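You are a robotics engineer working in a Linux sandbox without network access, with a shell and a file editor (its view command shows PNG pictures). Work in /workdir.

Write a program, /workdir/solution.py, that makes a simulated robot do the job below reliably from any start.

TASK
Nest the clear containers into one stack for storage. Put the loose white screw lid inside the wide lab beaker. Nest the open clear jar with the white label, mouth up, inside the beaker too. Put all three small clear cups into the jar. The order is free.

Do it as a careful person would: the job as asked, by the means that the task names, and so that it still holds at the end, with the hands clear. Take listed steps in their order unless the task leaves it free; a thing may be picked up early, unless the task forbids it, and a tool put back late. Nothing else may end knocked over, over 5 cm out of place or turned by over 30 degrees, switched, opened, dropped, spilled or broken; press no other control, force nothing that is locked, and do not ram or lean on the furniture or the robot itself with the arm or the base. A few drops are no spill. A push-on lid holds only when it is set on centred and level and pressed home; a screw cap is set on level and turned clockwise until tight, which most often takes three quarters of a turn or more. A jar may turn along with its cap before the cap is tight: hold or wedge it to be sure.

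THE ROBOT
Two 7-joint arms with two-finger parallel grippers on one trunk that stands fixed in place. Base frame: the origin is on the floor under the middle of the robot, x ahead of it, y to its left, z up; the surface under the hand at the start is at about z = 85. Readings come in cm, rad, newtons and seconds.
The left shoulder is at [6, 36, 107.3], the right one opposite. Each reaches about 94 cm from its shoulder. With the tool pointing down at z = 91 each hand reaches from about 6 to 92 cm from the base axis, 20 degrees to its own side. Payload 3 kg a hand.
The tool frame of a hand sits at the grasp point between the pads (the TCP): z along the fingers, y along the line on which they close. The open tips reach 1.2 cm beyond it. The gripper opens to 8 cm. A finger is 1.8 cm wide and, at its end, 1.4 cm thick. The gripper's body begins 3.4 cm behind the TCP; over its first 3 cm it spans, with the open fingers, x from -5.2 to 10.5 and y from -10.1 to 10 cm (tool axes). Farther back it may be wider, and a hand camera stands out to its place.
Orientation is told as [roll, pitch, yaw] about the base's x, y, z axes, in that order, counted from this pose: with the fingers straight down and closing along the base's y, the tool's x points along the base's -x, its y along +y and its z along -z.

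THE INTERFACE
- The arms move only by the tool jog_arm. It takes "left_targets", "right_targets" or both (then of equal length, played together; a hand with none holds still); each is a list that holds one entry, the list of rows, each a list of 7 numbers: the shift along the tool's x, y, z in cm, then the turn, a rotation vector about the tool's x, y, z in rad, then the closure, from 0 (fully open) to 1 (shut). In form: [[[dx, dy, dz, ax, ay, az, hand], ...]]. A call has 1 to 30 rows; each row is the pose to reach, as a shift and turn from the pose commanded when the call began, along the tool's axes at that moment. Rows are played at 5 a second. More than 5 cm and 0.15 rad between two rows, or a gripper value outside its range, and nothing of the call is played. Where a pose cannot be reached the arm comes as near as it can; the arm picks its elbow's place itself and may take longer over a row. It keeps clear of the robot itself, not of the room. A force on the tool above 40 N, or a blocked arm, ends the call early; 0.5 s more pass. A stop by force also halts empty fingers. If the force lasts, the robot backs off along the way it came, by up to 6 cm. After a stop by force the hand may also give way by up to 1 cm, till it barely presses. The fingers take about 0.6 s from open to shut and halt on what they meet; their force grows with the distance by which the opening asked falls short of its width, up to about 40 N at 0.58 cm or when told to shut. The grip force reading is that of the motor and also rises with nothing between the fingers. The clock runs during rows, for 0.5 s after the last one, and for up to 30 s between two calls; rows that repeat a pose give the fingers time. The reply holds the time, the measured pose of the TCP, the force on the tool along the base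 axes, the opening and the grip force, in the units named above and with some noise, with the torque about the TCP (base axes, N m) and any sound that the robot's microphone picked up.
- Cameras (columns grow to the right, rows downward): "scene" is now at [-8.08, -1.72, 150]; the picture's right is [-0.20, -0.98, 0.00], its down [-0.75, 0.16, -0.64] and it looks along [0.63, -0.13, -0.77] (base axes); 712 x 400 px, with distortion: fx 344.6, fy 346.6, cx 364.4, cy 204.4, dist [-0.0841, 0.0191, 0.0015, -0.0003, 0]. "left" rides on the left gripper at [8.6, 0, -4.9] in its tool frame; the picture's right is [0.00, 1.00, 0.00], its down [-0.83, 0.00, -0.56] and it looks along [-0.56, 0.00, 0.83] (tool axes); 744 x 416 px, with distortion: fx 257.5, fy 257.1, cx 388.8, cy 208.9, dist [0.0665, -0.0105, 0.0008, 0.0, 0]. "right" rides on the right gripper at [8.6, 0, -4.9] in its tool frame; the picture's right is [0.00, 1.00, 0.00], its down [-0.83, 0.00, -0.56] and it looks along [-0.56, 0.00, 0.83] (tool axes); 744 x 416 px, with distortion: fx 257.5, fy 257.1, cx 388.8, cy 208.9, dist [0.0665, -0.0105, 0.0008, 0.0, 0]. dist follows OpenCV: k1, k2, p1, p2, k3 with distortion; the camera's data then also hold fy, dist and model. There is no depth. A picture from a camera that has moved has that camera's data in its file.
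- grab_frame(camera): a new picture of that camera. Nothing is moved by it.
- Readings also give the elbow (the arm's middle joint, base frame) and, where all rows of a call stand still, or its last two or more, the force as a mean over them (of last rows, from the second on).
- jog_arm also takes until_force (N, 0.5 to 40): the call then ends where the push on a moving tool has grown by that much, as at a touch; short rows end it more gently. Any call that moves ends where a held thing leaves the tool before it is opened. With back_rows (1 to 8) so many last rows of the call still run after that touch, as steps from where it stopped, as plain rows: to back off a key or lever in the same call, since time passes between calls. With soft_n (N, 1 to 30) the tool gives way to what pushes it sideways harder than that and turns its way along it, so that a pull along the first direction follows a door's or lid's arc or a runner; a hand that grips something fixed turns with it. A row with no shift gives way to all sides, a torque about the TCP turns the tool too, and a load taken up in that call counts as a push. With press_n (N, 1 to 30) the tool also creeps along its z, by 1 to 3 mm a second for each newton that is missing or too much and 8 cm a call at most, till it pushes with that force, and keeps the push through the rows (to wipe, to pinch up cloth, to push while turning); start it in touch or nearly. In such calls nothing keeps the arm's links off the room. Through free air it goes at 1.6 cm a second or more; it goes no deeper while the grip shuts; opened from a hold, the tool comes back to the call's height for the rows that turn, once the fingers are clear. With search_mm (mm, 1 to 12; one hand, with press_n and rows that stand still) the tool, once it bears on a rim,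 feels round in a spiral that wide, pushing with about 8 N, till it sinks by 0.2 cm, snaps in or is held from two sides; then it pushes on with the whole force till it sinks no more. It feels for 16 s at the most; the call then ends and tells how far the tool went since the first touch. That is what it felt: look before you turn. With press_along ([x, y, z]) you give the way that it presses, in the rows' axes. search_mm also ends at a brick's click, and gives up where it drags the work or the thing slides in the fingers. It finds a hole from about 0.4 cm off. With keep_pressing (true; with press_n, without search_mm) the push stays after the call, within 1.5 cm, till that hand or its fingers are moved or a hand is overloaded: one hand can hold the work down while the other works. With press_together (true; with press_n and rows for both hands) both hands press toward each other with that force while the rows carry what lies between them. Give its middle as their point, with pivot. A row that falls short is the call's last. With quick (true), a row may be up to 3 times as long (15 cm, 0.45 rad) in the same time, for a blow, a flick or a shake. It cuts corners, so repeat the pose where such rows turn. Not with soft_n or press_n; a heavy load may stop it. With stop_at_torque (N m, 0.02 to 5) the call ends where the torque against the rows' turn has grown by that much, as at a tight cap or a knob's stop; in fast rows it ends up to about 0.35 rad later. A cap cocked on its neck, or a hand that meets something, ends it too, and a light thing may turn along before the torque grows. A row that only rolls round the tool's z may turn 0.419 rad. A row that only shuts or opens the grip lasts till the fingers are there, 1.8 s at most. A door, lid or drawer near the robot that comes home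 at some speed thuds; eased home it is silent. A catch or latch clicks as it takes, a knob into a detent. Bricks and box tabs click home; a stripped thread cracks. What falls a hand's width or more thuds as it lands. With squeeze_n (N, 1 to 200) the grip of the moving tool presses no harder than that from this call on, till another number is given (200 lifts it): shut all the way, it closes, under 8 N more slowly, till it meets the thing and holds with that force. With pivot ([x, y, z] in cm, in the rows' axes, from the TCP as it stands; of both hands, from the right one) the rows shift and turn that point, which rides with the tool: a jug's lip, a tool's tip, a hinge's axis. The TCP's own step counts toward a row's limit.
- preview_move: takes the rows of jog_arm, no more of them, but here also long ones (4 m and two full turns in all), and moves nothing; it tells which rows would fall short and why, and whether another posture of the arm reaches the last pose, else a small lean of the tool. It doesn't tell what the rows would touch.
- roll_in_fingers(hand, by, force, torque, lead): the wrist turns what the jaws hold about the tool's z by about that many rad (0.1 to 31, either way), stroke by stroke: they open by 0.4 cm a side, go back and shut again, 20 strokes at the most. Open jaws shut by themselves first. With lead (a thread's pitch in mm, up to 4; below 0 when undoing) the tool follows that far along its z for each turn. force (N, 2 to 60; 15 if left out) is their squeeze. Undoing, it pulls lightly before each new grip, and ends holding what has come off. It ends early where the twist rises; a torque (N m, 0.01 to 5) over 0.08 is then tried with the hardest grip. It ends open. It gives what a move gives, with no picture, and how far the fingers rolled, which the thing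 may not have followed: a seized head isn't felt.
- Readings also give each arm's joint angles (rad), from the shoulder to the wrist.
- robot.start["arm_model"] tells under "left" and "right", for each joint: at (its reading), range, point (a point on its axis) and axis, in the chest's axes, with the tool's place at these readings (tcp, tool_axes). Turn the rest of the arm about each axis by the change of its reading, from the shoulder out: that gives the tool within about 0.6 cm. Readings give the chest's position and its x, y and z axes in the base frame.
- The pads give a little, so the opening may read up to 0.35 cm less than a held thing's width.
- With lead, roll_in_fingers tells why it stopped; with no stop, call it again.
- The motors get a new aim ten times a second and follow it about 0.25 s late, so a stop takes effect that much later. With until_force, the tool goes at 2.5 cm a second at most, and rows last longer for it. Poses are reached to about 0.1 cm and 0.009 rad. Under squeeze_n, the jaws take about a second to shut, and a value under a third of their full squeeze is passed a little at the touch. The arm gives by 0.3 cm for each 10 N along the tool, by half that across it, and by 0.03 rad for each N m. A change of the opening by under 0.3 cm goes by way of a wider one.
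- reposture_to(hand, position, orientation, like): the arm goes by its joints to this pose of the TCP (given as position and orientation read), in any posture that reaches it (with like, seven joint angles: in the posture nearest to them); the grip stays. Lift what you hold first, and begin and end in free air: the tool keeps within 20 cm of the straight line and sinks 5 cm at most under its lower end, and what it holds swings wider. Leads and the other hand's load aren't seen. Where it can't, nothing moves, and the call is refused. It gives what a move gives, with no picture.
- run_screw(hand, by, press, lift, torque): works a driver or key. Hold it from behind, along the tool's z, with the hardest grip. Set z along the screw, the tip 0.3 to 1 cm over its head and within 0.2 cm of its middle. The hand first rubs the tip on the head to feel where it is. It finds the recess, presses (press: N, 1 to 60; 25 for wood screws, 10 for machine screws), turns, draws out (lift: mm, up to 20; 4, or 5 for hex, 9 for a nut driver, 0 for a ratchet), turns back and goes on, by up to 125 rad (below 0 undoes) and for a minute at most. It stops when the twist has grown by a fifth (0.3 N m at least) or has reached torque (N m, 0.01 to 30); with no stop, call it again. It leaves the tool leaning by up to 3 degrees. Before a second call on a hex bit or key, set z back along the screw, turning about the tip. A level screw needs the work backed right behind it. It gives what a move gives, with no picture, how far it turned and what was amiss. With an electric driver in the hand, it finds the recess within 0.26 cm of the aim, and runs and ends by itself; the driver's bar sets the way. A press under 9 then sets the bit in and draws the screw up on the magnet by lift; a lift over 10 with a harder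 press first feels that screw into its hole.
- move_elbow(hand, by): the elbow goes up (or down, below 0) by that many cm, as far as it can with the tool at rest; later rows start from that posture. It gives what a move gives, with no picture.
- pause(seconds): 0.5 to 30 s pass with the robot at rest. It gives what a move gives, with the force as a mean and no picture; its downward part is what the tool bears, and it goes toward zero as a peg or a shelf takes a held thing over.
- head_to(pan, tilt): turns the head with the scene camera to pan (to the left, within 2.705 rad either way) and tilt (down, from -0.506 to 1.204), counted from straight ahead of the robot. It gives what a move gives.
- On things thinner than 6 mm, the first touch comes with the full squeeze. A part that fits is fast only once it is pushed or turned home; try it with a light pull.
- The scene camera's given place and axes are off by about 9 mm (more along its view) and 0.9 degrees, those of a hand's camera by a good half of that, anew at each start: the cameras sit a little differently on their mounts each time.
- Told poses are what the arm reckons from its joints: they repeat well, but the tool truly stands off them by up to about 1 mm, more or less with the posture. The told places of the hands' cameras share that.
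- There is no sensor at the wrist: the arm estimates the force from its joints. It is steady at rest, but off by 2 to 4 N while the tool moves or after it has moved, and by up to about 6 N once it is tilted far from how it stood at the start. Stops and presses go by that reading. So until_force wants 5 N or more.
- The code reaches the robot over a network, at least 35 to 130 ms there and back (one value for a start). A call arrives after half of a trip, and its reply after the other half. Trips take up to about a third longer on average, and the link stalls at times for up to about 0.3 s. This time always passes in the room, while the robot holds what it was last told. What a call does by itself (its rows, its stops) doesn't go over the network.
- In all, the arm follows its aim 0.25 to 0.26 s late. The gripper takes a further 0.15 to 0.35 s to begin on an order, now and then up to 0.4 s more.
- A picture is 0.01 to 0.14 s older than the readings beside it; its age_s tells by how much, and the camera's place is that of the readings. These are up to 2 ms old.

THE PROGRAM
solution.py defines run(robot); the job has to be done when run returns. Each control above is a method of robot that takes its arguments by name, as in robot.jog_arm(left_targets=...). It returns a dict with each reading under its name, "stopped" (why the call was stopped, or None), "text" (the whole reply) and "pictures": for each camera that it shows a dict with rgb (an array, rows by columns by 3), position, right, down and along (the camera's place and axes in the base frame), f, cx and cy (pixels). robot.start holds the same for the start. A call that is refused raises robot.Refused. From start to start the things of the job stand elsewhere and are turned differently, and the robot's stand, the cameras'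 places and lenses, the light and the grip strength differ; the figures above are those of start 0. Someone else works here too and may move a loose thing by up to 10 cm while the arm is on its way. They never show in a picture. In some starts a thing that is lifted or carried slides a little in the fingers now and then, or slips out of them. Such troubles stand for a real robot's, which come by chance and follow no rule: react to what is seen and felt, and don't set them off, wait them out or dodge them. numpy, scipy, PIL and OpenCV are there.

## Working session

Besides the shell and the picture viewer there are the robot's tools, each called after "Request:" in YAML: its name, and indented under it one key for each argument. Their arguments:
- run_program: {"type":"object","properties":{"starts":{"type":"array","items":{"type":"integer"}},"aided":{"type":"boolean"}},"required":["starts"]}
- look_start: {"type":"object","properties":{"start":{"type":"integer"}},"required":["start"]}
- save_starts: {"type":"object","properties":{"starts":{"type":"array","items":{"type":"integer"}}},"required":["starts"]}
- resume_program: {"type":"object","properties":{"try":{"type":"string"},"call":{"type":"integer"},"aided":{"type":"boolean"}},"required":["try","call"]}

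Start 0 reads:
clock: 0.0
left_position: [62.79, 30.49, 120.37]
left_orientation: [0.0, 0.0, 0.002]
left_wrist_force: [0.0, 0.0, 0.0]
left_moment: [0.0, 0.0, 0.0]
left_grip_width: 8.0
left_gripper_force: 0.2
left_joint angles: [0.099, 0.024, -0.003, 1.696, 0.0, 1.421, 0.098]
left_elbow: [15.01, 35.12, 138.7]
right_position: [61.05, -17.49, 116.97]
right_orientation: [0.002, 0.002, 0.0]
right_wrist_force: [0.0, 0.0, 0.0]
right_moment: [0.0, 0.0, 0.0]
right_grip_width: 8.0
right_gripper_force: 0.1
right_joint angles: [0.244, 0.058, 0.082, 1.742, -0.003, 1.342, 0.326]
right_elbow: [15.6, -32.9, 138.39]
chest position: [0.0, 0.01, 107.29]
chest axes: [[1.0, -0.0002, 0.0], [0.0002, 1.0, 0.0], [0.0, 0.0, 1.0]]
head pan, tilt: [-0.204, 0.878]
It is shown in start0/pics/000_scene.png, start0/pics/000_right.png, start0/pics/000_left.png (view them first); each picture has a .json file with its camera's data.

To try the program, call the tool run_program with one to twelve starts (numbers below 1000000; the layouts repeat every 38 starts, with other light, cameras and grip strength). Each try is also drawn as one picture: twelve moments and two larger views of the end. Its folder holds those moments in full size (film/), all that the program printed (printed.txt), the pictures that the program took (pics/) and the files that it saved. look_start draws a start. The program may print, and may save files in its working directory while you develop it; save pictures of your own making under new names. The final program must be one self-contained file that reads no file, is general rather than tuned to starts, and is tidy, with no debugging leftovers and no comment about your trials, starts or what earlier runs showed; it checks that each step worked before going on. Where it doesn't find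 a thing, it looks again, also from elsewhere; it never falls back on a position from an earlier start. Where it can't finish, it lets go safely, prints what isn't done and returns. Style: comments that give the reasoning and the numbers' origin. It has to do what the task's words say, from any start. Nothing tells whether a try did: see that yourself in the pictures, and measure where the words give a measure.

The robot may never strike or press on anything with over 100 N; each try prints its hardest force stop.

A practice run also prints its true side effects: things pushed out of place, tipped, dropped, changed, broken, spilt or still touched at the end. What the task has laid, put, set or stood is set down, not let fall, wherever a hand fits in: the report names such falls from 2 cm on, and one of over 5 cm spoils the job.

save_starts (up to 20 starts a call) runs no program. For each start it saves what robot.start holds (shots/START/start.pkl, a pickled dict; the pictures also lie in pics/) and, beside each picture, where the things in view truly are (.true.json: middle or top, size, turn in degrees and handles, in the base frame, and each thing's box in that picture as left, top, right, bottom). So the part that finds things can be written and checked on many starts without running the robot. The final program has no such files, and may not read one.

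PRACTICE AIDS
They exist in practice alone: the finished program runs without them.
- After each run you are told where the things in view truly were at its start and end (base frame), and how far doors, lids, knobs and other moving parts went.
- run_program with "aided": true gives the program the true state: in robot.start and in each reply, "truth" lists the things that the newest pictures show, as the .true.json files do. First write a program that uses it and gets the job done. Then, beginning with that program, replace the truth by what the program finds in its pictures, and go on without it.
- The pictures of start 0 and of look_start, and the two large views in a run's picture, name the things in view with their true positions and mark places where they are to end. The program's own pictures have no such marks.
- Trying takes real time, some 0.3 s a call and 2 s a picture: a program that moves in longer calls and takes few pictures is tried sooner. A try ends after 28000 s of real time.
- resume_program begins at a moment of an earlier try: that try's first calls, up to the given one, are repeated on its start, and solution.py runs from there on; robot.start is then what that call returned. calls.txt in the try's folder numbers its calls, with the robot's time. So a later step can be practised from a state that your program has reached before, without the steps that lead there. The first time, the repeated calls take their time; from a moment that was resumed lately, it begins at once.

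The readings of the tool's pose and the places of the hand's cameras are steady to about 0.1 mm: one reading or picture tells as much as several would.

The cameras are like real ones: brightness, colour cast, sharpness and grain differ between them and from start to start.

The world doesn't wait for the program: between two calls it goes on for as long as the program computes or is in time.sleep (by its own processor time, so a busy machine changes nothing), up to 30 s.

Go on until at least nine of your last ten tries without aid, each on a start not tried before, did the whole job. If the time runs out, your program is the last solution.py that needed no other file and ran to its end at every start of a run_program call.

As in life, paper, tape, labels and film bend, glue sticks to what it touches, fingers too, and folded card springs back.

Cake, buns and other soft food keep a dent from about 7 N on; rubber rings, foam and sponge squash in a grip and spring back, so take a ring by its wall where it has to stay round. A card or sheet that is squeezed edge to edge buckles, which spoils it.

```bash
cd /workdir; ls -laR . | head -50; cat start0/pics/*.json; nproc; free -g; python3 -c "import sys; print(sys.version)"; pip list 2>/dev/null
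```

```text
.:
total 16
drwxr-xr-x  4 agent agent 4096 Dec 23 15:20 .
drwxr-xr-x 22 root  root  4096 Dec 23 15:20 ..
drwxr-xr-x  2 agent agent 4096 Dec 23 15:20 pics
drwxr-xr-x  3 agent agent 4096 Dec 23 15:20 start0

./pics:
total 8
drwxr-xr-x 2 agent agent 4096 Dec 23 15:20 .
drwxr-xr-x 4 agent agent 4096 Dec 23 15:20 ..

./start0:
total 12
drwxr-xr-x 3 agent agent 4096 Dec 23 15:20 .
drwxr-xr-x 4 agent agent 4096 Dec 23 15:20 ..
drwxr-xr-x 2 agent agent 4096 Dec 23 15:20 pics

./start0/pics:
total 1264
drwxr-xr-x 2 agent agent   4096 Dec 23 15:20 .
drwxr-xr-x 3 agent agent   4096 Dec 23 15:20 ..
-rw-r--r-- 1 agent agent    266 Jan  1  1970 000_left.json
-rw-r--r-- 1 agent agent 387383 Jan  1  1970 000_left.png
-rw-r--r-- 1 agent agent    268 Jan  1  1970 000_right.json
-rw-r--r-- 1 agent agent 449213 Jan  1  1970 000_right.png
-rw-r--r-- 1 agent agent    275 Jan  1  1970 000_scene.json
-rw-r--r-- 1 agent agent 433273 Jan  1  1970 000_scene.png
{"position": [54.19, 30.44, 125.31], "right": [-0.001, 1.0, 0.0004], "down": [0.8265, 0.0006, 0.5629], "along": [0.5629, 0.001, -0.8265], "f": 257.5, "cx": 388.8, "cy": 208.9, "fy": 257.1, "dist": [0.0665, -0.0105, 0.0008, 0.0, 0], "model": "radial", "age_s": 0.033}{"position": [52.5, -17.48, 121.88], "right": [0.0002, 1.0, 0.0006], "down": [0.8274, -0.0005, 0.5616], "along": [0.5616, 0.0004, -0.8274], "f": 257.5, "cx": 388.8, "cy": 208.9, "fy": 257.1, "dist": [0.0665, -0.0105, 0.0008, 0.0, 0], "model": "radial", "age_s": 0.044}{"position": [-8.08, -1.72, 150.0], "right": [-0.2022, -0.9793, 0.0], "down": [-0.7531, 0.1555, -0.6393], "along": [0.6261, -0.1293, -0.7689], "f": 344.6, "cx": 364.4, "cy": 204.4, "fy": 346.6, "dist": [-0.0841, 0.0191, 0.0015, -0.0003, 0], "model": "radial", "age_s": 0.045}2
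               total        used        free      shared  buff/cache   available
Mem:               3           0           3           0           0           3
Swap:              0           0           0
3.13.15 (main, Aug  5 2026, 12:25:43) [GCC 15.3.0]
```

View /workdir/start0/pics/000_scene.png

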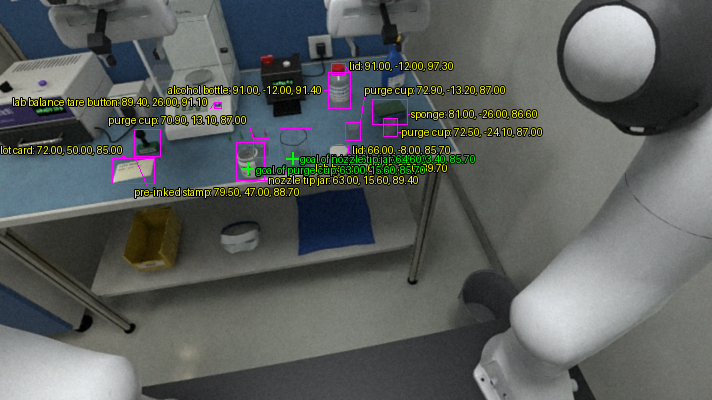

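View /workdir/start0/pics/000_right.png

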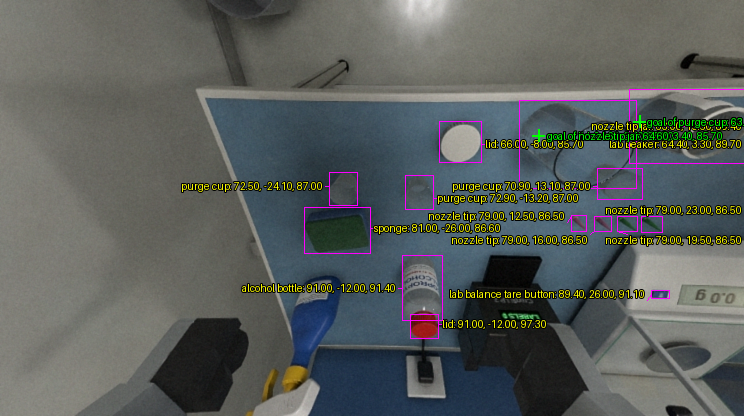

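View /workdir/start0/pics/000_left.png

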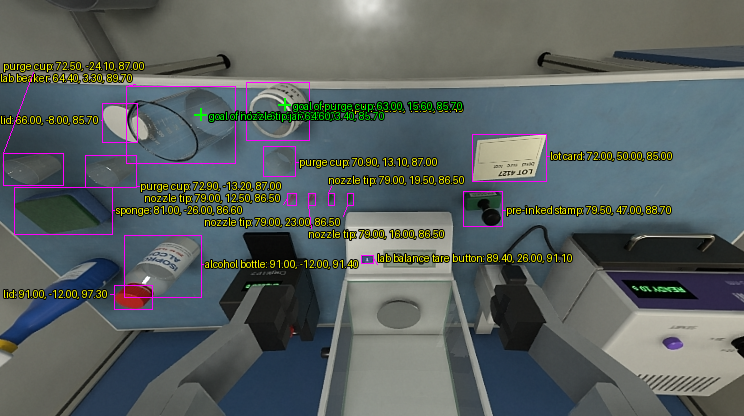

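Request:
save_starts:
  starts: [0,1,2,3,4,5,6,7,8,9,10,11,12,13,14,15,16,17,18,19]

```text
shots/0: start.pkl, pics/000_scene.true.json, pics/000_right.true.json, pics/000_left.true.json
shots/1: start.pkl, pics/000_scene.true.json, pics/000_right.true.json, pics/000_left.true.json
shots/2: start.pkl, pics/000_scene.true.json, pics/000_right.true.json, pics/000_left.true.json
shots/3: start.pkl, pics/000_scene.true.json, pics/000_right.true.json, pics/000_left.true.json
shots/4: start.pkl, pics/000_scene.true.json, pics/000_right.true.json, pics/000_left.true.json
shots/5: start.pkl, pics/000_scene.true.json, pics/000_right.true.json, pics/000_left.true.json
shots/6: start.pkl, pics/000_scene.true.json, pics/000_right.true.json, pics/000_left.true.json
shots/7: start.pkl, pics/000_scene.true.json, pics/000_right.true.json, pics/000_left.true.json
shots/8: start.pkl, pics/000_scene.true.json, pics/000_right.true.json, pics/000_left.true.json
shots/9: start.pkl, pics/000_scene.true.json, pics/000_right.true.json, pics/000_left.true.json
shots/10: start.pkl, pics/000_scene.true.json, pics/000_right.true.json, pics/000_left.true.json
shots/11: start.pkl, pics/000_scene.true.json, pics/000_right.true.json, pics/000_left.true.json
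shots/12: start.pkl, pics/000_scene.true.json, pics/000_right.true.json, pics/000_left.true.json
shots/13: start.pkl, pics/000_scene.true.json, pics/000_right.true.json, pics/000_left.true.json
shots/14: start.pkl, pics/000_scene.true.json, pics/000_right.true.json, pics/000_left.true.json
shots/15: start.pkl, pics/000_scene.true.json, pics/000_right.true.json, pics/000_left.true.json
shots/16: start.pkl, pics/000_scene.true.json, pics/000_right.true.json, pics/000_left.true.json
shots/17: start.pkl, pics/000_scene.true.json, pics/000_right.true.json, pics/000_left.true.json
shots/18: start.pkl, pics/000_scene.true.json, pics/000_right.true.json, pics/000_left.true.json
shots/19: start.pkl, pics/000_scene.true.json, pics/000_right.true.json, pics/000_left.true.json
```

```bash
cd /workdir; ls shots/0 shots/0/pics; cat shots/0/pics/000_right.true.json; echo; python3 -c "
import pickle
s=pickle.load(open('shots/0/start.pkl','rb'))
for k,v in s.items():
    if k=='pictures':
        for c,p in v.items():
            print(c,{a:(b if a!='rgb' else b.shape) for a,b in p.items()})
    else: print(k,':',v)
"; python3 -c "import numpy, scipy, cv2, PIL; print(numpy.__version__, scipy.__version__, cv2.__version__, PIL.__version__)"; python3 -c "import matplotlib"; python3 -c "import torch"; python3 -c "import sklearn"; which gcc g++ cc
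```

```text
shots/0:
pics
start.pkl

shots/0/pics:
000_left.json
000_left.png
000_left.true.json
000_right.json
000_right.png
000_right.true.json
000_scene.json
000_scene.png
000_scene.true.json
{"time_s": 0.0, "things": [{"name": "lid", "centre": [66.0, -8.0, 85.7], "size": [5.2, 5.2, 1.5], "yaw": -90.0, "tilt": 0, "foot_top_z": [85.0, 86.5], "box": [439, 121, 481, 162]}, {"name": "lab beaker", "centre": [64.4, 3.3, 89.7], "size": [7.5, 7.1, 9.5], "yaw": 13.0, "tilt": 0, "foot_top_z": [85.0, 94.5], "box": [519, 100, 636, 188]}, {"name": "nozzle tip jar", "centre": [63.0, 15.6, 89.4], "size": [5.6, 5.6, 8.8], "yaw": -175.0, "tilt": 0, "foot_top_z": [85.0, 93.8], "box": [629, 89, 766, 163]}, {"name": "purge cup", "centre": [70.9, 13.1, 87.0], "size": [4.0, 3.8, 4.0], "yaw": -77.0, "tilt": 0, "foot_top_z": [85.0, 89.0], "box": [597, 168, 642, 199]}, {"name": "purge cup", "centre": [72.5, -24.1, 87.0], "size": [4.0, 3.8, 4.0], "yaw": 103.0, "tilt": 0, "foot_top_z": [85.0, 89.0], "box": [329, 172, 357, 205]}, {"name": "purge cup", "centre": [72.9, -13.2, 87.0], "size": [4.0, 3.8, 4.0], "yaw": 37.0, "tilt": 0, "foot_top_z": [85.0, 89.0], "box": [405, 175, 433, 209]}, {"name": "lid", "centre": [91.0, -12.0, 97.3], "size": [4.0, 4.0, 1.6], "yaw": -90.0, "tilt": 0, "foot_top_z": [96.5, 98.1], "box": [410, 314, 438, 338]}, {"name": "sponge", "centre": [81.0, -26.0, 86.6], "corners": [[84.7, -29.9, 85.3], [83.2, -21.1, 85.3], [77.3, -22.1, 85.3], [78.8, -30.9, 86.7]], "top_z": 88.2, "box": [304, 207, 370, 253]}, {"name": "nozzle tip", "centre": [79.0, 23.0, 86.5], "size": [0.9, 0.9, 3.1], "yaw": -90.0, "tilt": 0, "foot_top_z": [85.0, 88.1], "box": [641, 216, 662, 232]}, {"name": "nozzle tip", "centre": [79.0, 19.5, 86.5], "size": [0.9, 0.9, 3.1], "yaw": -90.0, "tilt": 0, "foot_top_z":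 [85.0, 88.1], "box": [617, 216, 637, 231]}, {"name": "lab balance tare button", "centre": [89.4, 26.0, 91.1], "handles": [[89.4, 26.0, 91.2]], "moves": "slides", "axis": [0.38, 0.0, -0.93], "now": -0.0, "shut_open": [0.0, 0.2], "box": [651, 290, 669, 298]}, {"name": "alcohol bottle", "centre": [91.0, -12.0, 91.4], "size": [6.2, 6.2, 12.8], "yaw": -90.0, "tilt": 0, "foot_top_z": [85.0, 97.8], "box": [402, 255, 442, 320]}, {"name": "pre-inked stamp", "centre": [79.5, 47.0, 88.7], "size": [6.0, 2.9, 7.5], "yaw": -85.0, "tilt": 0, "foot_top_z": [85.0, 92.5]}, {"name": "nozzle tip", "centre": [79.0, 16.0, 86.5], "size": [0.9, 0.9, 3.1], "yaw": -90.0, "tilt": 0, "foot_top_z": [85.0, 88.1], "box": [594, 216, 611, 231]}, {"name": "lot card", "centre": [72.0, 50.0, 85.0], "size": [10.5, 7.4, 0.0], "yaw": -86.0, "tilt": 0, "foot_top_z": [85.0, 85.0]}, {"name": "nozzle tip", "centre": [79.0, 12.5, 86.5], "size": [0.9, 0.9, 3.1], "yaw": -90.0, "tilt": 0, "foot_top_z": [85.0, 88.1], "box": [571, 215, 586, 231]}]}
stopped : None
text : clock: 0.0
left_position: [62.79, 30.49, 120.37]
left_orientation: [0.0, 0.0, 0.002]
left_wrist_force: [0.0, 0.0, 0.0]
left_moment: [0.0, 0.0, 0.0]
left_grip_width: 8.0
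left_gripper_force: 0.2
left_joint angles: [0.099, 0.024, -0.003, 1.696, 0.0, 1.421, 0.098]
left_elbow: [15.01, 35.12, 138.7]
right_position: [61.05, -17.49, 116.97]
right_orientation: [0.002, 0.002, 0.0]
right_wrist_force: [0.0, 0.0, 0.0]
right_moment: [0.0, 0.0, 0.0]
right_grip_width: 8.0
right_gripper_force: 0.1
right_joint angles: [0.244, 0.058, 0.082, 1.742, -0.003, 1.342, 0.326]
right_elbow: [15.6, -32.9, 138.39]
chest position: [0.0, 0.01, 107.29]
chest axes: [[1.0, -0.0002, 0.0], [0.0002, 1.0, 0.0], [0.0, 0.0, 1.0]]
head pan, tilt: [-0.204, 0.878]
clock : 0.0
left_position : [62.79, 30.49, 120.37]
left_orientation : [0.0, 0.0, 0.002]
left_wrist_force : [0.0, 0.0, 0.0]
left_moment : [0.0, 0.0, 0.0]
left_grip_width : 8.0
left_gripper_force : 0.2
left_joint angles : [0.099, 0.024, -0.003, 1.696, 0.0, 1.421, 0.098]
left_elbow : [15.01, 35.12, 138.7]
right_position : [61.05, -17.49, 116.97]
right_orientation : [0.002, 0.002, 0.0]
right_wrist_force : [0.0, 0.0, 0.0]
right_moment : [0.0, 0.0, 0.0]
right_grip_width : 8.0
right_gripper_force : 0.1
right_joint angles : [0.244, 0.058, 0.082, 1.742, -0.003, 1.342, 0.326]
right_elbow : [15.6, -32.9, 138.39]
chest position : [0.0, 0.01, 107.29]
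chest axes : [[1.0, -0.0002, 0.0], [0.0002, 1.0, 0.0], [0.0, 0.0, 1.0]]
head pan, tilt : [-0.204, 0.878]
scene {'position': array([ -8.08,  -1.72, 150.  ]), 'right': array([-0.2022, -0.9793,  0.    ]), 'down': array([-0.7531,  0.1555, -0.6393]), 'along': array([ 0.6261, -0.1293, -0.7689]), 'f': 344.6, 'cx': 364.4, 'cy': 204.4, 'fy': 346.6, 'dist': array([-0.0841,  0.0191,  0.0015, -0.0003,  0.    ]), 'model': 'radial', 'age_s': 0.045, 'rgb': (400, 712, 3)}
right {'position': array([ 52.5 , -17.48, 121.88]), 'right': array([2.e-04, 1.e+00, 6.e-04]), 'down': array([ 8.274e-01, -5.000e-04,  5.616e-01]), 'along': array([ 5.616e-01,  4.000e-04, -8.274e-01]), 'f': 257.5, 'cx': 388.8, 'cy': 208.9, 'fy': 257.1, 'dist': array([ 0.0665, -0.0105,  0.0008,  0.    ,  0.    ]), 'model': 'radial', 'age_s': 0.044, 'rgb': (416, 744, 3)}
left {'position': array([ 54.19,  30.44, 125.31]), 'right': array([-1.e-03,  1.e+00,  4.e-04]), 'down': array([8.265e-01, 6.000e-04, 5.629e-01]), 'along': array([ 0.5629,  0.001 , -0.8265]), 'f': 257.5, 'cx': 388.8, 'cy': 208.9, 'fy': 257.1, 'dist': array([ 0.0665, -0.0105,  0.0008,  0.    ,  0.    ]), 'model': 'radial', 'age_s': 0.033, 'rgb': (416, 744, 3)}
arm_model : {'left': {'at': [0.09983, 0.02513, -0.00314, 1.69629, -0.0007, 1.42017, 0.09791], 'range': [[-2.86234, 2.86234], [-1.72788, 1.72788], [-2.86234, 2.86234], [0.10472, 3.03687], [-2.86234, 2.86234], [-0.57596, 3.12414], [-3.64774, 2.07694]], 'point': [[6.0, 36.0, 0.0], [6.0, 36.0, 0.0], [6.79, 35.92, 31.59], [15.0, 35.12, 31.38], [54.02, 31.34, 33.78], [54.02, 31.34, 33.78], [62.78, 30.5, 23.08]], 'axis': [[0.0, 0.0, -1.0], [0.0996, 0.995, 0.0], [-0.025, 0.0025, -0.9997], [0.0965, 0.9953, 0.0001], [-0.9841, 0.0954, 0.15], [0.0966, 0.9953, 0.0007], [-0.0002, -0.0007, 1.0]], 'slides': [False, False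, False, False, False, False, False], 'tcp': [62.78, 30.5, 13.08], 'tool_axes': [[-1.0, -0.0011, -0.0002], [-0.0011, 1.0, 0.0007], [0.0002, 0.0007, -1.0]]}, 'right': {'at': [0.24365, 0.05794, 0.0829, 1.74271, -0.00367, 1.34233, 0.32725], 'range': [[-2.86234, 2.86234], [-1.72788, 1.72788], [-2.86234, 2.86234], [0.10472, 3.03687], [-2.86234, 2.86234], [-0.57596, 3.12414], [-3.64774, 2.07694]], 'point': [[6.0, -36.0, 0.0], [6.0, -36.0, 0.0], [7.77, -35.56, 31.55], [15.58, -32.92, 31.07], [52.77, -20.32, 30.37], [52.77, -20.32, 30.37], [61.09, -17.49, 19.66]], 'axis': [[0.0, 0.0, 1.0], [-0.2412, 0.9705, 0.0], [0.0561, 0.014, 0.9983], [-0.3206, 0.9472, 0.0048], [0.922, 0.3132, -0.2275], [-0.3213, 0.947, 0.0013], [-0.0014, 0.0009, -1.0]], 'slides': [False, False, False, False, False, False, False], 'tcp': [61.08, -17.48, 9.66], 'tool_axes': [[-1.0, 0.0001, 0.0014], [0.0001, 1.0, 0.0009], [-0.0014, 0.0009, -1.0]]}}
2.3.5 1.16.1 4.12.0 12.3.0Traceback (most recent call last):
  File "<string>", line 1, in <module>
    import matplotlib
ModuleNotFoundError: No module named 'matplotlib'
Traceback (most recent call last):
  File "<string>", line 1, in <module>
    import torch
ModuleNotFoundError: No module named 'torch'
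Traceback (most recent call last):
  File "<string>", line 1, in <module>
    import sklearn
ModuleNotFoundError: No module named 'sklearn'
which: no gcc in (/usr/local/sbin:/usr/local/bin:/usr/sbin:/usr/bin:/sbin:/bin)
which: no g++ in (/usr/local/sbin:/usr/local/bin:/usr/sbin:/usr/bin:/sbin:/bin)
which: no cc in (/usr/local/sbin:/usr/local/bin:/usr/sbin:/usr/bin:/sbin:/bin)
```

Request:
save_starts:
  starts: [20,21,22,23,24,25,26,27]

```text
shots/20: start.pkl, pics/000_scene.true.json, pics/000_right.true.json, pics/000_left.true.json
shots/21: start.pkl, pics/000_scene.true.json, pics/000_right.true.json, pics/000_left.true.json
shots/22: start.pkl, pics/000_scene.true.json, pics/000_right.true.json, pics/000_left.true.json
shots/23: start.pkl, pics/000_scene.true.json, pics/000_right.true.json, pics/000_left.true.json
shots/24: start.pkl, pics/000_scene.true.json, pics/000_right.true.json, pics/000_left.true.json
shots/25: start.pkl, pics/000_scene.true.json, pics/000_right.true.json, pics/000_left.true.json
shots/26: start.pkl, pics/000_scene.true.json, pics/000_right.true.json, pics/000_left.true.json
shots/27: start.pkl, pics/000_scene.true.json, pics/000_right.true.json, pics/000_left.true.json
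```

```bash
cd /workdir; cat > tools_list.py <<'E'
import json,pickle,glob,sys
for s in sorted(int(p.split('/')[1]) for p in glob.glob('shots/*')):
    st=pickle.load(open(f'shots/{s}/start.pkl','rb'))
    th={}
    for c in ['scene','left','right']:
        for t in json.load(open(f'shots/{s}/pics/000_{c}.true.json'))['things']:
            th[(t['name'],tuple(t['centre']))]=t
    print('START',s,'L',st['left_position'],'R',st['right_position'],st['head pan, tilt'], st['chest position'])
    for k in sorted(th):
        t=th[k]
        if t['name'] in('lid','lab beaker','nozzle tip jar','purge cup') and t['centre'][2]<96:
            print('   ',t['name'],t['centre'],t.get('size'),t.get('yaw'),t.get('foot_top_z'))
    print('    other:',[(t['name'],t['centre']) for t in th.values() if not(t['name'] in('lid','lab beaker','nozzle tip jar','purge cup'))])
E
python3 tools_list.py
```

```text
START 0 L [62.79, 30.49, 120.37] R [61.05, -17.49, 116.97] [-0.204, 0.878] [0.0, 0.01, 107.29]
    lab beaker [64.4, 3.3, 89.7] [7.5, 7.1, 9.5] 13.0 [85.0, 94.5]
    lid [66.0, -8.0, 85.7] [5.2, 5.2, 1.5] -90.0 [85.0, 86.5]
    nozzle tip jar [63.0, 15.6, 89.4] [5.6, 5.6, 8.8] -175.0 [85.0, 93.8]
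    purge cup [70.9, 13.1, 87.0] [4.0, 3.8, 4.0] -77.0 [85.0, 89.0]
    purge cup [72.5, -24.1, 87.0] [4.0, 3.8, 4.0] 103.0 [85.0, 89.0]
    purge cup [72.9, -13.2, 87.0] [4.0, 3.8, 4.0] 37.0 [85.0, 89.0]
    other: [('sponge', [81.0, -26.0, 86.6]), ('nozzle tip', [79.0, 23.0, 86.5]), ('nozzle tip', [79.0, 19.5, 86.5]), ('lab balance tare button', [89.4, 26.0, 91.1]), ('alcohol bottle', [91.0, -12.0, 91.4]), ('pre-inked stamp', [79.5, 47.0, 88.7]), ('nozzle tip', [79.0, 16.0, 86.5]), ('lot card', [72.0, 50.0, 85.0]), ('nozzle tip', [79.0, 12.5, 86.5])]
START 1 L [50.24, 20.53, 116.98] R [51.06, -20.41, 116.4] [0.394, 0.731] [-0.0, -0.0, 107.29]
    lab beaker [74.0, 15.7, 89.7] [7.5, 7.1, 9.5] 42.0 [85.0, 94.5]
    lid [71.0, 2.0, 85.7] [5.2, 5.2, 1.5] -90.0 [85.0, 86.5]
    nozzle tip jar [80.5, -5.7, 89.4] [5.6, 5.6, 8.8] 80.0 [85.0, 93.8]
    purge cup [78.5, 1.2, 87.0] [4.0, 3.8, 4.0] -98.0 [85.0, 89.0]
    purge cup [88.7, -5.5, 87.0] [4.0, 3.8, 4.0] 103.0 [85.0, 89.0]
    purge cup [88.7, 4.3, 87.0] [4.0, 3.8, 4.0] -6.0 [85.0, 89.0]
    other: []
START 2 L [55.04, 19.76, 120.15] R [53.3, -25.24, 126.6] [-0.052, 0.595] [-0.02, -0.0, 107.31]
    lab beaker [62.7, 3.9, 89.7] [7.5, 7.1, 9.5] 111.0 [85.0, 94.5]
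    lid [61.0, -8.0, 85.7] [5.2, 5.2, 1.5] -90.0 [85.0, 86.5]
    nozzle tip jar [66.7, 14.3, 89.4] [5.6, 5.6, 8.8] 166.0 [85.0, 93.8]
    purge cup [60.9, -38.8, 87.0] [4.0, 3.8, 4.0] 138.0 [85.0, 89.0]
    purge cup [66.3, -22.5, 87.0] [4.0, 3.8, 4.0] -150.0 [85.0, 89.0]
    purge cup [73.6, 0.9, 87.0] [4.0, 3.8, 4.0] 21.0 [85.0, 89.0]
    other: [('nozzle tip', [74.0, 19.5, 86.5]), ('nozzle tip', [74.0, 23.0, 86.5]), ('nozzle tip', [74.0, 16.0, 86.5]), ('nozzle tip', [74.0, 12.5, 86.5]), ('lab balance tare button', [84.4, 26.0, 91.1]), ('lab balance side door', [96.3, 21.8, 104.2])]
START 3 L [57.2, 21.85, 121.07] R [51.74, -23.18, 118.97] [-0.098, 0.848] [0.0, 0.0, 107.32]
    lab beaker [65.8, 23.5, 89.7] [7.5, 7.1, 9.5] -18.0 [85.0, 94.5]
    lid [66.0, -8.0, 85.7] [5.2, 5.2, 1.5] -90.0 [85.0, 86.5]
    nozzle tip jar [66.5, 12.2, 89.4] [5.6, 5.6, 8.8] -53.0 [85.0, 93.8]
    purge cup [70.5, -22.0, 87.0] [4.0, 3.8, 4.0] -170.0 [85.0, 89.0]
    purge cup [74.3, -8.3, 87.0] [4.0, 3.8, 4.0] -45.0 [85.0, 89.0]
    purge cup [77.2, 5.4, 87.0] [4.0, 3.8, 4.0] 15.0 [85.0, 89.0]
    other: [('nozzle tip', [79.0, 23.0, 86.5]), ('nozzle tip', [79.0, 19.5, 86.5]), ('nozzle tip', [79.0, 16.0, 86.5]), ('nozzle tip', [79.0, 12.5, 86.5]), ('sponge', [81.0, -26.0, 86.6]), ('lab balance tare button', [89.4, 26.0, 91.1])]
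START 4 L [50.63, 22.81, 116.86] R [46.83, -27.55, 121.67] [0.283, 0.604] [-0.01, -0.02, 107.3]
    lab beaker [74.0, 1.4, 89.7] [7.5, 7.1, 9.5] -3.0 [85.0, 94.5]
    lid [66.0, -8.0, 85.7] [5.2, 5.2, 1.5] -90.0 [85.0, 86.5]
    nozzle tip jar [73.2, -8.7, 89.4] [5.6, 5.6, 8.8] 96.0 [85.0, 93.8]
    purge cup [69.2, 14.0, 87.0] [4.0, 3.8, 4.0] 50.0 [85.0, 89.0]
    purge cup [70.2, -16.8, 87.0] [4.0, 3.8, 4.0] -63.0 [85.0, 89.0]
    purge cup [85.0, -5.0, 87.0] [4.0, 3.8, 4.0] 146.0 [85.0, 89.0]
    other: [('nozzle tip', [79.0, 23.0, 86.5]), ('nozzle tip', [79.0, 19.5, 86.5]), ('nozzle tip', [79.0, 16.0, 86.5]), ('nozzle tip', [79.0, 12.5, 86.5])]
START 5 L [50.41, 24.93, 116.62] R [56.6, -26.8, 123.06] [0.134, 0.806] [0.0, 0.0, 107.3]
    lab beaker [71.6, 22.4, 89.7] [7.5, 7.1, 9.5] -6.0 [85.0, 94.5]
    lid [66.0, -3.0, 85.7] [5.2, 5.2, 1.5] -90.0 [85.0, 86.5]
    nozzle tip jar [81.7, 7.3, 89.4] [5.6, 5.6, 8.8] 96.0 [85.0, 93.8]
    purge cup [62.2, 5.0, 87.0] [4.0, 3.8, 4.0] 149.0 [85.0, 89.0]
    purge cup [72.8, -23.4, 87.0] [4.0, 3.8, 4.0] 165.0 [85.0, 89.0]
    purge cup [73.8, -2.3, 87.0] [4.0, 3.8, 4.0] 108.0 [85.0, 89.0]
    other: [('nozzle tip', [79.0, 24.5, 86.5]), ('nozzle tip', [79.0, 28.0, 86.5]), ('nozzle tip', [79.0, 21.0, 86.5]), ('nozzle tip', [79.0, 17.5, 86.5]), ('sponge', [81.0, -21.0, 86.6])]
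START 6 L [53.97, 36.17, 121.42] R [55.29, -10.92, 119.32] [0.112, 0.798] [0.01, -0.01, 107.31]
    lab beaker [83.2, 3.5, 89.7] [7.5, 7.1, 9.5] 19.0 [85.0, 94.5]
    lid [71.0, 2.0, 85.7] [5.2, 5.2, 1.5] -90.0 [85.0, 86.5]
    nozzle tip jar [75.9, 33.2, 89.4] [5.6, 5.6, 8.8] 9.0 [85.0, 93.8]
    purge cup [69.7, -13.2, 87.0] [4.0, 3.8, 4.0] 98.0 [85.0, 89.0]
    purge cup [77.2, 20.0, 87.0] [4.0, 3.8, 4.0] -163.0 [85.0, 89.0]
    purge cup [94.0, -28.1, 87.0] [4.0, 3.8, 4.0] 19.0 [85.0, 89.0]
    other: []
START 7 L [48.33, 20.42, 125.5] R [55.17, -31.74, 118.88] [-0.41, 0.579] [-0.0, -0.01, 107.31]
    lab beaker [75.1, -7.4, 89.7] [7.5, 7.1, 9.5] 47.0 [85.0, 94.5]
    lid [61.0, -8.0, 85.7] [5.2, 5.2, 1.5] -90.0 [85.0, 86.5]
    nozzle tip jar [66.2, 11.4, 89.4] [5.6, 5.6, 8.8] 72.0 [85.0, 93.8]
    purge cup [57.7, 6.5, 87.0] [4.0, 3.8, 4.0] -172.0 [85.0, 89.0]
    purge cup [62.6, -29.9, 87.0] [4.0, 3.8, 4.0] -44.0 [85.0, 89.0]
    purge cup [78.7, -35.0, 87.0] [4.0, 3.8, 4.0] 70.0 [85.0, 89.0]
    other: [('sponge', [76.0, -26.0, 86.6]), ('degreaser spray bottle trigger', [93.0, -34.9, 103.0]), ('degreaser spray bottle', [92.0, -32.0, 96.2])]
START 8 L [55.6, 20.72, 120.93] R [58.45, -20.48, 122.01] [-0.251, 0.709] [-0.01, 0.0, 107.27]
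    lab beaker [71.6, 20.3, 89.7] [7.5, 7.1, 9.5] 161.0 [85.0, 94.5]
    lid [71.0, 2.0, 85.7] [5.2, 5.2, 1.5] -90.0 [85.0, 86.5]
    nozzle tip jar [88.6, -6.3, 89.4] [5.6, 5.6, 8.8] 90.0 [85.0, 93.8]
    purge cup [75.9, -11.7, 87.0] [4.0, 3.8, 4.0] 82.0 [85.0, 89.0]
    purge cup [77.2, -0.8, 87.0] [4.0, 3.8, 4.0] 10.0 [85.0, 89.0]
    purge cup [89.3, 1.5, 87.0] [4.0, 3.8, 4.0] -74.0 [85.0, 89.0]
    other: []
START 9 L [49.94, 22.88, 117.79] R [58.67, -23.03, 120.7] [-0.044, 0.49] [-0.01, -0.0, 107.29]
    lab beaker [75.3, 13.7, 89.7] [7.5, 7.1, 9.5] -9.0 [85.0, 94.5]
    lid [66.0, 2.0, 85.7] [5.2, 5.2, 1.5] -90.0 [85.0, 86.5]
    nozzle tip jar [77.2, 1.7, 89.4] [5.6, 5.6, 8.8] 69.0 [85.0, 93.8]
    purge cup [67.7, 22.4, 87.0] [4.0, 3.8, 4.0] -119.0 [85.0, 89.0]
    purge cup [73.3, -20.4, 87.0] [4.0, 3.8, 4.0] -92.0 [85.0, 89.0]
    purge cup [84.9, -29.2, 87.0] [4.0, 3.8, 4.0] 141.0 [85.0, 89.0]
    other: [('sponge', [81.0, -16.0, 86.6]), ('nozzle tip', [79.0, 22.5, 86.5]), ('degreaser spray bottle trigger', [98.0, -24.9, 103.0]), ('nozzle tip', [79.0, 26.0, 86.5]), ('nozzle tip', [79.0, 29.5, 86.5]), ('nozzle tip', [79.0, 33.0, 86.5])]
START 10 L [53.83, 25.0, 120.04] R [48.65, -17.62, 118.72] [-0.061, 0.883] [0.01, -0.01, 107.32]
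    lab beaker [67.6, 31.6, 89.7] [7.5, 7.1, 9.5] 1.0 [85.0, 94.5]
    lid [61.0, 2.0, 85.7] [5.2, 5.2, 1.5] -90.0 [85.0, 86.5]
    nozzle tip jar [70.2, 12.1, 89.4] [5.6, 5.6, 8.8] 141.0 [85.0, 93.8]
    purge cup [57.2, -17.7, 87.0] [4.0, 3.8, 4.0] -165.0 [85.0, 89.0]
    purge cup [74.9, 3.8, 87.0] [4.0, 3.8, 4.0] -130.0 [85.0, 89.0]
    purge cup [79.2, -25.3, 87.0] [4.0, 3.8, 4.0] -128.0 [85.0, 89.0]
    other: [('nozzle tip', [74.0, 26.0, 86.5]), ('nozzle tip', [74.0, 22.5, 86.5]), ('nozzle tip', [74.0, 29.5, 86.5]), ('nozzle tip', [74.0, 33.0, 86.5]), ('sponge', [76.0, -16.0, 86.6]), ('lab balance tare button', [84.5, 36.0, 91.1])]
START 11 L [49.68, 25.16, 115.56] R [51.04, -21.47, 116.27] [-0.042, 0.609] [0.01, 0.0, 107.28]
    lab beaker [64.8, 20.1, 89.7] [7.5, 7.1, 9.5] -137.0 [85.0, 94.5]
    lid [61.0, -8.0, 85.7] [5.2, 5.2, 1.5] -90.0 [85.0, 86.5]
    nozzle tip jar [77.2, 7.0, 89.4] [5.6, 5.6, 8.8] -4.0 [85.0, 93.8]
    purge cup [58.4, 0.4, 87.0] [4.0, 3.8, 4.0] -152.0 [85.0, 89.0]
    purge cup [71.1, -5.2, 87.0] [4.0, 3.8, 4.0] -80.0 [85.0, 89.0]
    purge cup [85.2, -22.2, 87.0] [4.0, 3.8, 4.0] 86.0 [85.0, 89.0]
    other: [('nozzle tip', [74.0, 23.0, 86.5]), ('nozzle tip', [74.0, 19.5, 86.5]), ('sponge', [76.0, -26.0, 86.6]), ('nozzle tip', [74.0, 16.0, 86.5]), ('nozzle tip', [74.0, 12.5, 86.5]), ('lab balance tare button', [84.4, 26.0, 91.1]), ('lot card', [67.0, 50.0, 85.0]), ('pre-inked stamp', [74.5, 47.0, 88.7]), ('alcohol bottle', [86.0, -12.0, 91.4])]
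START 12 L [47.18, 24.29, 126.6] R [64.42, -22.56, 124.89] [-0.049, 0.496] [0.0, 0.02, 107.3]
    lab beaker [75.5, 9.5, 89.7] [7.5, 7.1, 9.5] -25.0 [85.0, 94.5]
    lid [71.0, -3.0, 85.7] [5.2, 5.2, 1.5] -90.0 [85.0, 86.5]
    nozzle tip jar [68.5, 21.5, 89.4] [5.6, 5.6, 8.8] 159.0 [85.0, 93.8]
    purge cup [69.6, -14.7, 87.0] [4.0, 3.8, 4.0] 99.0 [85.0, 89.0]
    purge cup [77.2, -18.8, 87.0] [4.0, 3.8, 4.0] 141.0 [85.0, 89.0]
    purge cup [77.7, -0.9, 87.0] [4.0, 3.8, 4.0] 16.0 [85.0, 89.0]
    other: [('sponge', [86.0, -21.0, 86.6])]
START 13 L [52.13, 27.57, 117.02] R [51.77, -9.15, 120.22] [0.03, 0.813] [0.0, 0.01, 107.3]
    lab beaker [71.9, 10.5, 89.7] [7.5, 7.1, 9.5] -166.0 [85.0, 94.5]
    lid [61.0, 2.0, 85.7] [5.2, 5.2, 1.5] -90.0 [85.0, 86.5]
    nozzle tip jar [57.5, 19.8, 89.4] [5.6, 5.6, 8.8] 74.0 [85.0, 93.8]
    purge cup [65.1, -24.1, 87.0] [4.0, 3.8, 4.0] -25.0 [85.0, 89.0]
    purge cup [69.1, 20.5, 87.0] [4.0, 3.8, 4.0] 153.0 [85.0, 89.0]
    purge cup [76.3, -1.6, 87.0] [4.0, 3.8, 4.0] 51.0 [85.0, 89.0]
    other: [('nozzle tip', [74.0, 26.0, 86.5]), ('nozzle tip', [74.0, 29.5, 86.5]), ('nozzle tip', [74.0, 22.5, 86.5]), ('nozzle tip', [74.0, 33.0, 86.5]), ('sponge', [76.0, -16.0, 86.6]), ('lab balance tare button', [84.4, 36.0, 91.1])]
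START 14 L [51.05, 17.87, 120.28] R [64.02, -27.56, 116.62] [-0.271, 0.464] [0.0, -0.02, 107.3]
    lab beaker [80.2, 2.8, 89.7] [7.5, 7.1, 9.5] -145.0 [85.0, 94.5]
    lid [66.0, -8.0, 85.7] [5.2, 5.2, 1.5] -90.0 [85.0, 86.5]
    nozzle tip jar [70.2, 14.1, 89.4] [5.6, 5.6, 8.8] 122.0 [85.0, 93.8]
    purge cup [69.8, -23.2, 87.0] [4.0, 3.8, 4.0] 20.0 [85.0, 89.0]
    purge cup [80.7, -9.7, 87.0] [4.0, 3.8, 4.0] -22.0 [85.0, 89.0]
    purge cup [88.7, -29.7, 87.0] [4.0, 3.8, 4.0] 166.0 [85.0, 89.0]
    other: [('sponge', [81.0, -26.0, 86.6]), ('degreaser spray bottle trigger', [98.0, -34.9, 103.0]), ('degreaser spray bottle', [97.0, -32.0, 96.2]), ('alcohol bottle', [91.0, -12.0, 91.4]), ('nozzle tip', [79.0, 19.5, 86.5]), ('nozzle tip', [79.0, 16.0, 86.5]), ('nozzle tip', [79.0, 23.0, 86.5]), ('nozzle tip', [79.0, 12.5, 86.5])]
START 15 L [58.94, 24.73, 122.6] R [57.7, -20.68, 126.11] [-0.042, 0.654] [0.0, -0.02, 107.29]
    lab beaker [75.6, 10.7, 89.7] [7.5, 7.1, 9.5] 45.0 [85.0, 94.5]
    lid [71.0, -3.0, 85.7] [5.2, 5.2, 1.5] -90.0 [85.0, 86.5]
    nozzle tip jar [87.0, 9.0, 89.4] [5.6, 5.6, 8.8] -90.0 [85.0, 93.8]
    purge cup [80.6, -32.7, 87.0] [4.0, 3.8, 4.0] -17.0 [85.0, 89.0]
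    purge cup [86.0, 2.2, 87.0] [4.0, 3.8, 4.0] -144.0 [85.0, 89.0]
    purge cup [88.6, -11.8, 87.0] [4.0, 3.8, 4.0] -15.0 [85.0, 89.0]
    other: [('nozzle tip', [84.0, 24.5, 86.5]), ('nozzle tip', [84.0, 28.0, 86.5]), ('nozzle tip', [84.0, 21.0, 86.5])]
START 16 L [48.57, 21.24, 117.26] R [62.04, -25.63, 125.68] [-0.368, 0.71] [0.01, -0.02, 107.31]
    lab beaker [71.9, 6.5, 89.7] [7.5, 7.1, 9.5] -84.0 [85.0, 94.5]
    lid [66.0, -8.0, 85.7] [5.2, 5.2, 1.5] -90.0 [85.0, 86.5]
    nozzle tip jar [70.7, 15.3, 89.4] [5.6, 5.6, 8.8] -103.0 [85.0, 93.8]
    purge cup [65.5, -20.5, 87.0] [4.0, 3.8, 4.0] -8.0 [85.0, 89.0]
    purge cup [78.6, -4.7, 87.0] [4.0, 3.8, 4.0] -111.0 [85.0, 89.0]
    purge cup [83.6, -14.8, 87.0] [4.0, 3.8, 4.0] 117.0 [85.0, 89.0]
    other: [('sponge', [81.0, -26.0, 86.6]), ('degreaser spray bottle trigger', [98.0, -34.9, 103.0]), ('nozzle tip', [79.0, 19.5, 86.5]), ('nozzle tip', [79.0, 23.0, 86.5]), ('nozzle tip', [79.0, 16.0, 86.5]), ('nozzle tip', [79.0, 12.5, 86.5])]
START 17 L [53.49, 24.78, 115.88] R [57.17, -24.3, 125.27] [-0.042, 0.757] [-0.02, -0.01, 107.3]
    lab beaker [73.2, 8.9, 89.7] [7.5, 7.1, 9.5] 103.0 [85.0, 94.5]
    lid [71.0, -8.0, 85.7] [5.2, 5.2, 1.5] -90.0 [85.0, 86.5]
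    nozzle tip jar [77.3, 17.8, 89.4] [5.6, 5.6, 8.8] -173.0 [85.0, 93.8]
    purge cup [70.6, -22.3, 87.0] [4.0, 3.8, 4.0] -41.0 [85.0, 89.0]
    purge cup [71.2, -36.2, 87.0] [4.0, 3.8, 4.0] 31.0 [85.0, 89.0]
    purge cup [77.9, -6.6, 87.0] [4.0, 3.8, 4.0] -137.0 [85.0, 89.0]
    other: [('nozzle tip', [84.0, 23.0, 86.5]), ('nozzle tip', [84.0, 19.5, 86.5]), ('nozzle tip', [84.0, 16.0, 86.5]), ('nozzle tip', [84.0, 12.5, 86.5])]
START 18 L [59.86, 20.14, 126.13] R [48.58, -25.07, 117.7] [0.061, 0.641] [0.0, 0.0, 107.31]
    lab beaker [74.5, 20.0, 89.7] [7.5, 7.1, 9.5] -174.0 [85.0, 94.5]
    lid [71.0, -3.0, 85.7] [5.2, 5.2, 1.5] -90.0 [85.0, 86.5]
    nozzle tip jar [84.6, 8.3, 89.4] [5.6, 5.6, 8.8] -126.0 [85.0, 93.8]
    purge cup [71.1, -30.7, 87.0] [4.0, 3.8, 4.0] -137.0 [85.0, 89.0]
    purge cup [77.1, -11.9, 87.0] [4.0, 3.8, 4.0] -100.0 [85.0, 89.0]
    purge cup [83.1, -1.1, 87.0] [4.0, 3.8, 4.0] 54.0 [85.0, 89.0]
    other: []
START 19 L [50.84, 19.22, 118.38] R [52.41, -29.58, 119.47] [-0.031, 0.578] [-0.0, -0.0, 107.32]
    lab beaker [59.7, 13.4, 89.7] [7.5, 7.1, 9.5] 7.0 [85.0, 94.5]
    lid [61.0, -8.0, 85.7] [5.2, 5.2, 1.5] -90.0 [85.0, 86.5]
    nozzle tip jar [64.0, 3.2, 89.4] [5.6, 5.6, 8.8] 157.0 [85.0, 93.8]
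    purge cup [58.8, -26.1, 87.0] [4.0, 3.8, 4.0] 69.0 [85.0, 89.0]
    purge cup [64.9, -25.1, 87.0] [4.0, 3.8, 4.0] 107.0 [85.0, 89.0]
    purge cup [67.5, -7.4, 87.0] [4.0, 3.8, 4.0] 6.0 [85.0, 89.0]
    other: [('nozzle tip', [74.0, 19.5, 86.5]), ('nozzle tip', [74.0, 16.0, 86.5]), ('nozzle tip', [74.0, 23.0, 86.5]), ('nozzle tip', [74.0, 12.5, 86.5]), ('sponge', [76.0, -26.0, 86.6]), ('lab balance tare button', [84.4, 26.0, 91.1]), ('degreaser spray bottle trigger', [93.0, -34.9, 103.0])]
START 20 L [49.61, 16.62, 122.1] R [52.86, -34.23, 121.62] [0.106, 0.66] [0.0, -0.0, 107.3]
    lab beaker [60.6, 18.9, 89.7] [7.5, 7.1, 9.5] 104.0 [85.0, 94.5]
    lid [61.0, -3.0, 85.7] [5.2, 5.2, 1.5] -90.0 [85.0, 86.5]
    nozzle tip jar [68.6, -8.2, 89.4] [5.6, 5.6, 8.8] 4.0 [85.0, 93.8]
    purge cup [59.8, -23.0, 87.0] [4.0, 3.8, 4.0] -25.0 [85.0, 89.0]
    purge cup [72.8, -30.4, 87.0] [4.0, 3.8, 4.0] 134.0 [85.0, 89.0]
    purge cup [74.8, -2.2, 87.0] [4.0, 3.8, 4.0] -89.0 [85.0, 89.0]
    other: [('nozzle tip', [74.0, 17.5, 86.5]), ('nozzle tip', [74.0, 21.0, 86.5]), ('sponge', [76.0, -21.0, 86.6]), ('nozzle tip', [74.0, 24.5, 86.5]), ('degreaser spray bottle trigger', [93.0, -29.9, 103.0])]
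START 21 L [49.4, 23.32, 125.27] R [62.63, -28.65, 122.3] [0.047, 0.471] [0.0, -0.01, 107.31]
    lab beaker [64.8, 22.3, 89.7] [7.5, 7.1, 9.5] -157.0 [85.0, 94.5]
    lid [66.0, 2.0, 85.7] [5.2, 5.2, 1.5] -90.0 [85.0, 86.5]
    nozzle tip jar [80.1, -2.6, 89.4] [5.6, 5.6, 8.8] 28.0 [85.0, 93.8]
    purge cup [68.0, -23.7, 87.0] [4.0, 3.8, 4.0] 61.0 [85.0, 89.0]
    purge cup [70.3, -14.9, 87.0] [4.0, 3.8, 4.0] 47.0 [85.0, 89.0]
    purge cup [72.2, 7.9, 87.0] [4.0, 3.8, 4.0] -79.0 [85.0, 89.0]
    other: [('degreaser spray bottle trigger', [98.0, -24.9, 103.0]), ('sponge', [81.0, -16.0, 86.6])]
START 22 L [50.18, 16.39, 122.26] R [47.51, -23.39, 123.49] [-0.091, 0.623] [0.01, -0.01, 107.3]
    lab beaker [73.5, 0.8, 89.7] [7.5, 7.1, 9.5] -101.0 [85.0, 94.5]
    lid [71.0, -8.0, 85.7] [5.2, 5.2, 1.5] -90.0 [85.0, 86.5]
    nozzle tip jar [69.3, 16.3, 89.4] [5.6, 5.6, 8.8] 149.0 [85.0, 93.8]
    purge cup [73.2, -34.2, 87.0] [4.0, 3.8, 4.0] -3.0 [85.0, 89.0]
    purge cup [73.6, -20.3, 87.0] [4.0, 3.8, 4.0] -91.0 [85.0, 89.0]
    purge cup [85.4, -10.7, 87.0] [4.0, 3.8, 4.0] 83.0 [85.0, 89.0]
    other: []
START 23 L [64.18, 23.95, 124.57] R [57.3, -26.78, 115.89] [0.035, 0.761] [-0.01, -0.02, 107.29]
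    lab beaker [72.2, 17.1, 89.7] [7.5, 7.1, 9.5] -116.0 [85.0, 94.5]
    lid [71.0, -3.0, 85.7] [5.2, 5.2, 1.5] -90.0 [85.0, 86.5]
    nozzle tip jar [81.7, 7.1, 89.4] [5.6, 5.6, 8.8] -107.0 [85.0, 93.8]
    purge cup [67.6, -25.5, 87.0] [4.0, 3.8, 4.0] -137.0 [85.0, 89.0]
    purge cup [83.0, -0.6, 87.0] [4.0, 3.8, 4.0] 10.0 [85.0, 89.0]
    purge cup [86.3, -9.6, 87.0] [4.0, 3.8, 4.0] 172.0 [85.0, 89.0]
    other: [('sponge', [86.0, -21.0, 86.6]), ('nozzle tip', [84.0, 24.5, 86.5]), ('nozzle tip', [84.0, 21.0, 86.5]), ('nozzle tip', [84.0, 28.0, 86.5]), ('nozzle tip', [84.0, 17.5, 86.5])]
START 24 L [64.07, 27.61, 116.86] R [45.54, -16.72, 124.95] [-0.276, 0.503] [-0.0, -0.01, 107.3]
    lab beaker [67.9, 22.7, 89.7] [7.5, 7.1, 9.5] -24.0 [85.0, 94.5]
    lid [66.0, -3.0, 85.7] [5.2, 5.2, 1.5] -90.0 [85.0, 86.5]
    nozzle tip jar [80.8, 7.6, 89.4] [5.6, 5.6, 8.8] -15.0 [85.0, 93.8]
    purge cup [70.1, -22.9, 87.0] [4.0, 3.8, 4.0] 51.0 [85.0, 89.0]
    purge cup [75.6, -30.3, 87.0] [4.0, 3.8, 4.0] -21.0 [85.0, 89.0]
    purge cup [77.5, -5.4, 87.0] [4.0, 3.8, 4.0] -155.0 [85.0, 89.0]
    other: [('nozzle tip', [79.0, 28.0, 86.5]), ('nozzle tip', [79.0, 24.5, 86.5]), ('nozzle tip', [79.0, 21.0, 86.5]), ('nozzle tip', [79.0, 17.5, 86.5]), ('lab balance tare button', [89.4, 31.0, 91.1]), ('lab balance side door', [101.3, 26.8, 104.2]), ('pre-inked stamp', [79.5, 52.0, 88.7]), ('lot card', [72.0, 55.0, 85.0]), ('balance pan', [101.5, 37.0, 94.3]), ('white print button', [99.0, 8.5, 96.6])]
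START 25 L [53.42, 34.36, 116.78] R [58.37, -12.58, 124.54] [0.379, 0.7] [-0.01, -0.0, 107.29]
    lab beaker [67.6, 26.5, 89.7] [7.5, 7.1, 9.5] 7.0 [85.0, 94.5]
    lid [61.0, -3.0, 85.7] [5.2, 5.2, 1.5] -90.0 [85.0, 86.5]
    nozzle tip jar [67.6, 13.5, 89.4] [5.6, 5.6, 8.8] 8.0 [85.0, 93.8]
    purge cup [58.5, -12.4, 87.0] [4.0, 3.8, 4.0] 173.0 [85.0, 89.0]
    purge cup [59.6, 16.8, 87.0] [4.0, 3.8, 4.0] 25.0 [85.0, 89.0]
    purge cup [72.3, -8.8, 87.0] [4.0, 3.8, 4.0] 180.0 [85.0, 89.0]
    other: [('nozzle tip', [74.0, 28.0, 86.5]), ('nozzle tip', [74.0, 24.5, 86.5]), ('nozzle tip', [74.0, 21.0, 86.5]), ('pre-inked stamp', [74.5, 52.0, 88.7]), ('lot card', [67.0, 55.0, 85.0]), ('lab balance tare button', [84.4, 31.0, 91.1]), ('nozzle tip', [74.0, 17.5, 86.5]), ('sponge', [76.0, -21.0, 86.6]), ('alcohol bottle', [86.0, -7.0, 91.4])]
START 26 L [51.79, 24.32, 120.71] R [55.75, -25.96, 118.52] [-0.073, 0.621] [-0.02, -0.01, 107.3]
    lab beaker [76.0, 7.2, 89.7] [7.5, 7.1, 9.5] -90.0 [85.0, 94.5]
    lid [71.0, -3.0, 85.7] [5.2, 5.2, 1.5] -90.0 [85.0, 86.5]
    nozzle tip jar [77.5, 16.1, 89.4] [5.6, 5.6, 8.8] 32.0 [85.0, 93.8]
    purge cup [67.5, -33.5, 87.0] [4.0, 3.8, 4.0] -13.0 [85.0, 89.0]
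    purge cup [71.3, -26.3, 87.0] [4.0, 3.8, 4.0] -57.0 [85.0, 89.0]
    purge cup [79.3, -0.7, 87.0] [4.0, 3.8, 4.0] -59.0 [85.0, 89.0]
    other: [('sponge', [86.0, -21.0, 86.6])]
START 27 L [50.79, 29.73, 122.91] R [51.53, -18.42, 120.67] [0.278, 0.604] [0.0, 0.01, 107.3]
    lab beaker [64.2, 28.4, 89.7] [7.5, 7.1, 9.5] 176.0 [85.0, 94.5]
    lid [66.0, -3.0, 85.7] [5.2, 5.2, 1.5] -90.0 [85.0, 86.5]
    nozzle tip jar [75.5, 8.3, 89.4] [5.6, 5.6, 8.8] -47.0 [85.0, 93.8]
    purge cup [63.3, 7.0, 87.0] [4.0, 3.8, 4.0] -117.0 [85.0, 89.0]
    purge cup [75.2, -11.8, 87.0] [4.0, 3.8, 4.0] -83.0 [85.0, 89.0]
    purge cup [82.9, -4.2, 87.0] [4.0, 3.8, 4.0] -64.0 [85.0, 89.0]
    other: []
```

```bash
cd /workdir; mkdir -p v; python3 -c "
import cv2,numpy as np
a=cv2.imread('shots/0/pics/000_right.png'); b=cv2.imread('shots/0/pics/000_left.png')
cv2.imwrite('v/a.png',np.vstack([cv2.resize(a[70:270,290:744],None,fx=3,fy=3,interpolation=cv2.INTER_CUBIC),cv2.resize(b[60:260,0:454],None,fx=3,fy=3,interpolation=cv2.INTER_CUBIC)]))
ims=[cv2.imread(f'shots/{s}/pics/000_scene.png') for s in [1,2,6,7,9,15]]
cv2.imwrite('v/b.png',np.vstack([np.hstack(ims[i:i+2]) for i in (0,2,4)]))
"
```

```text
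(no output)
```

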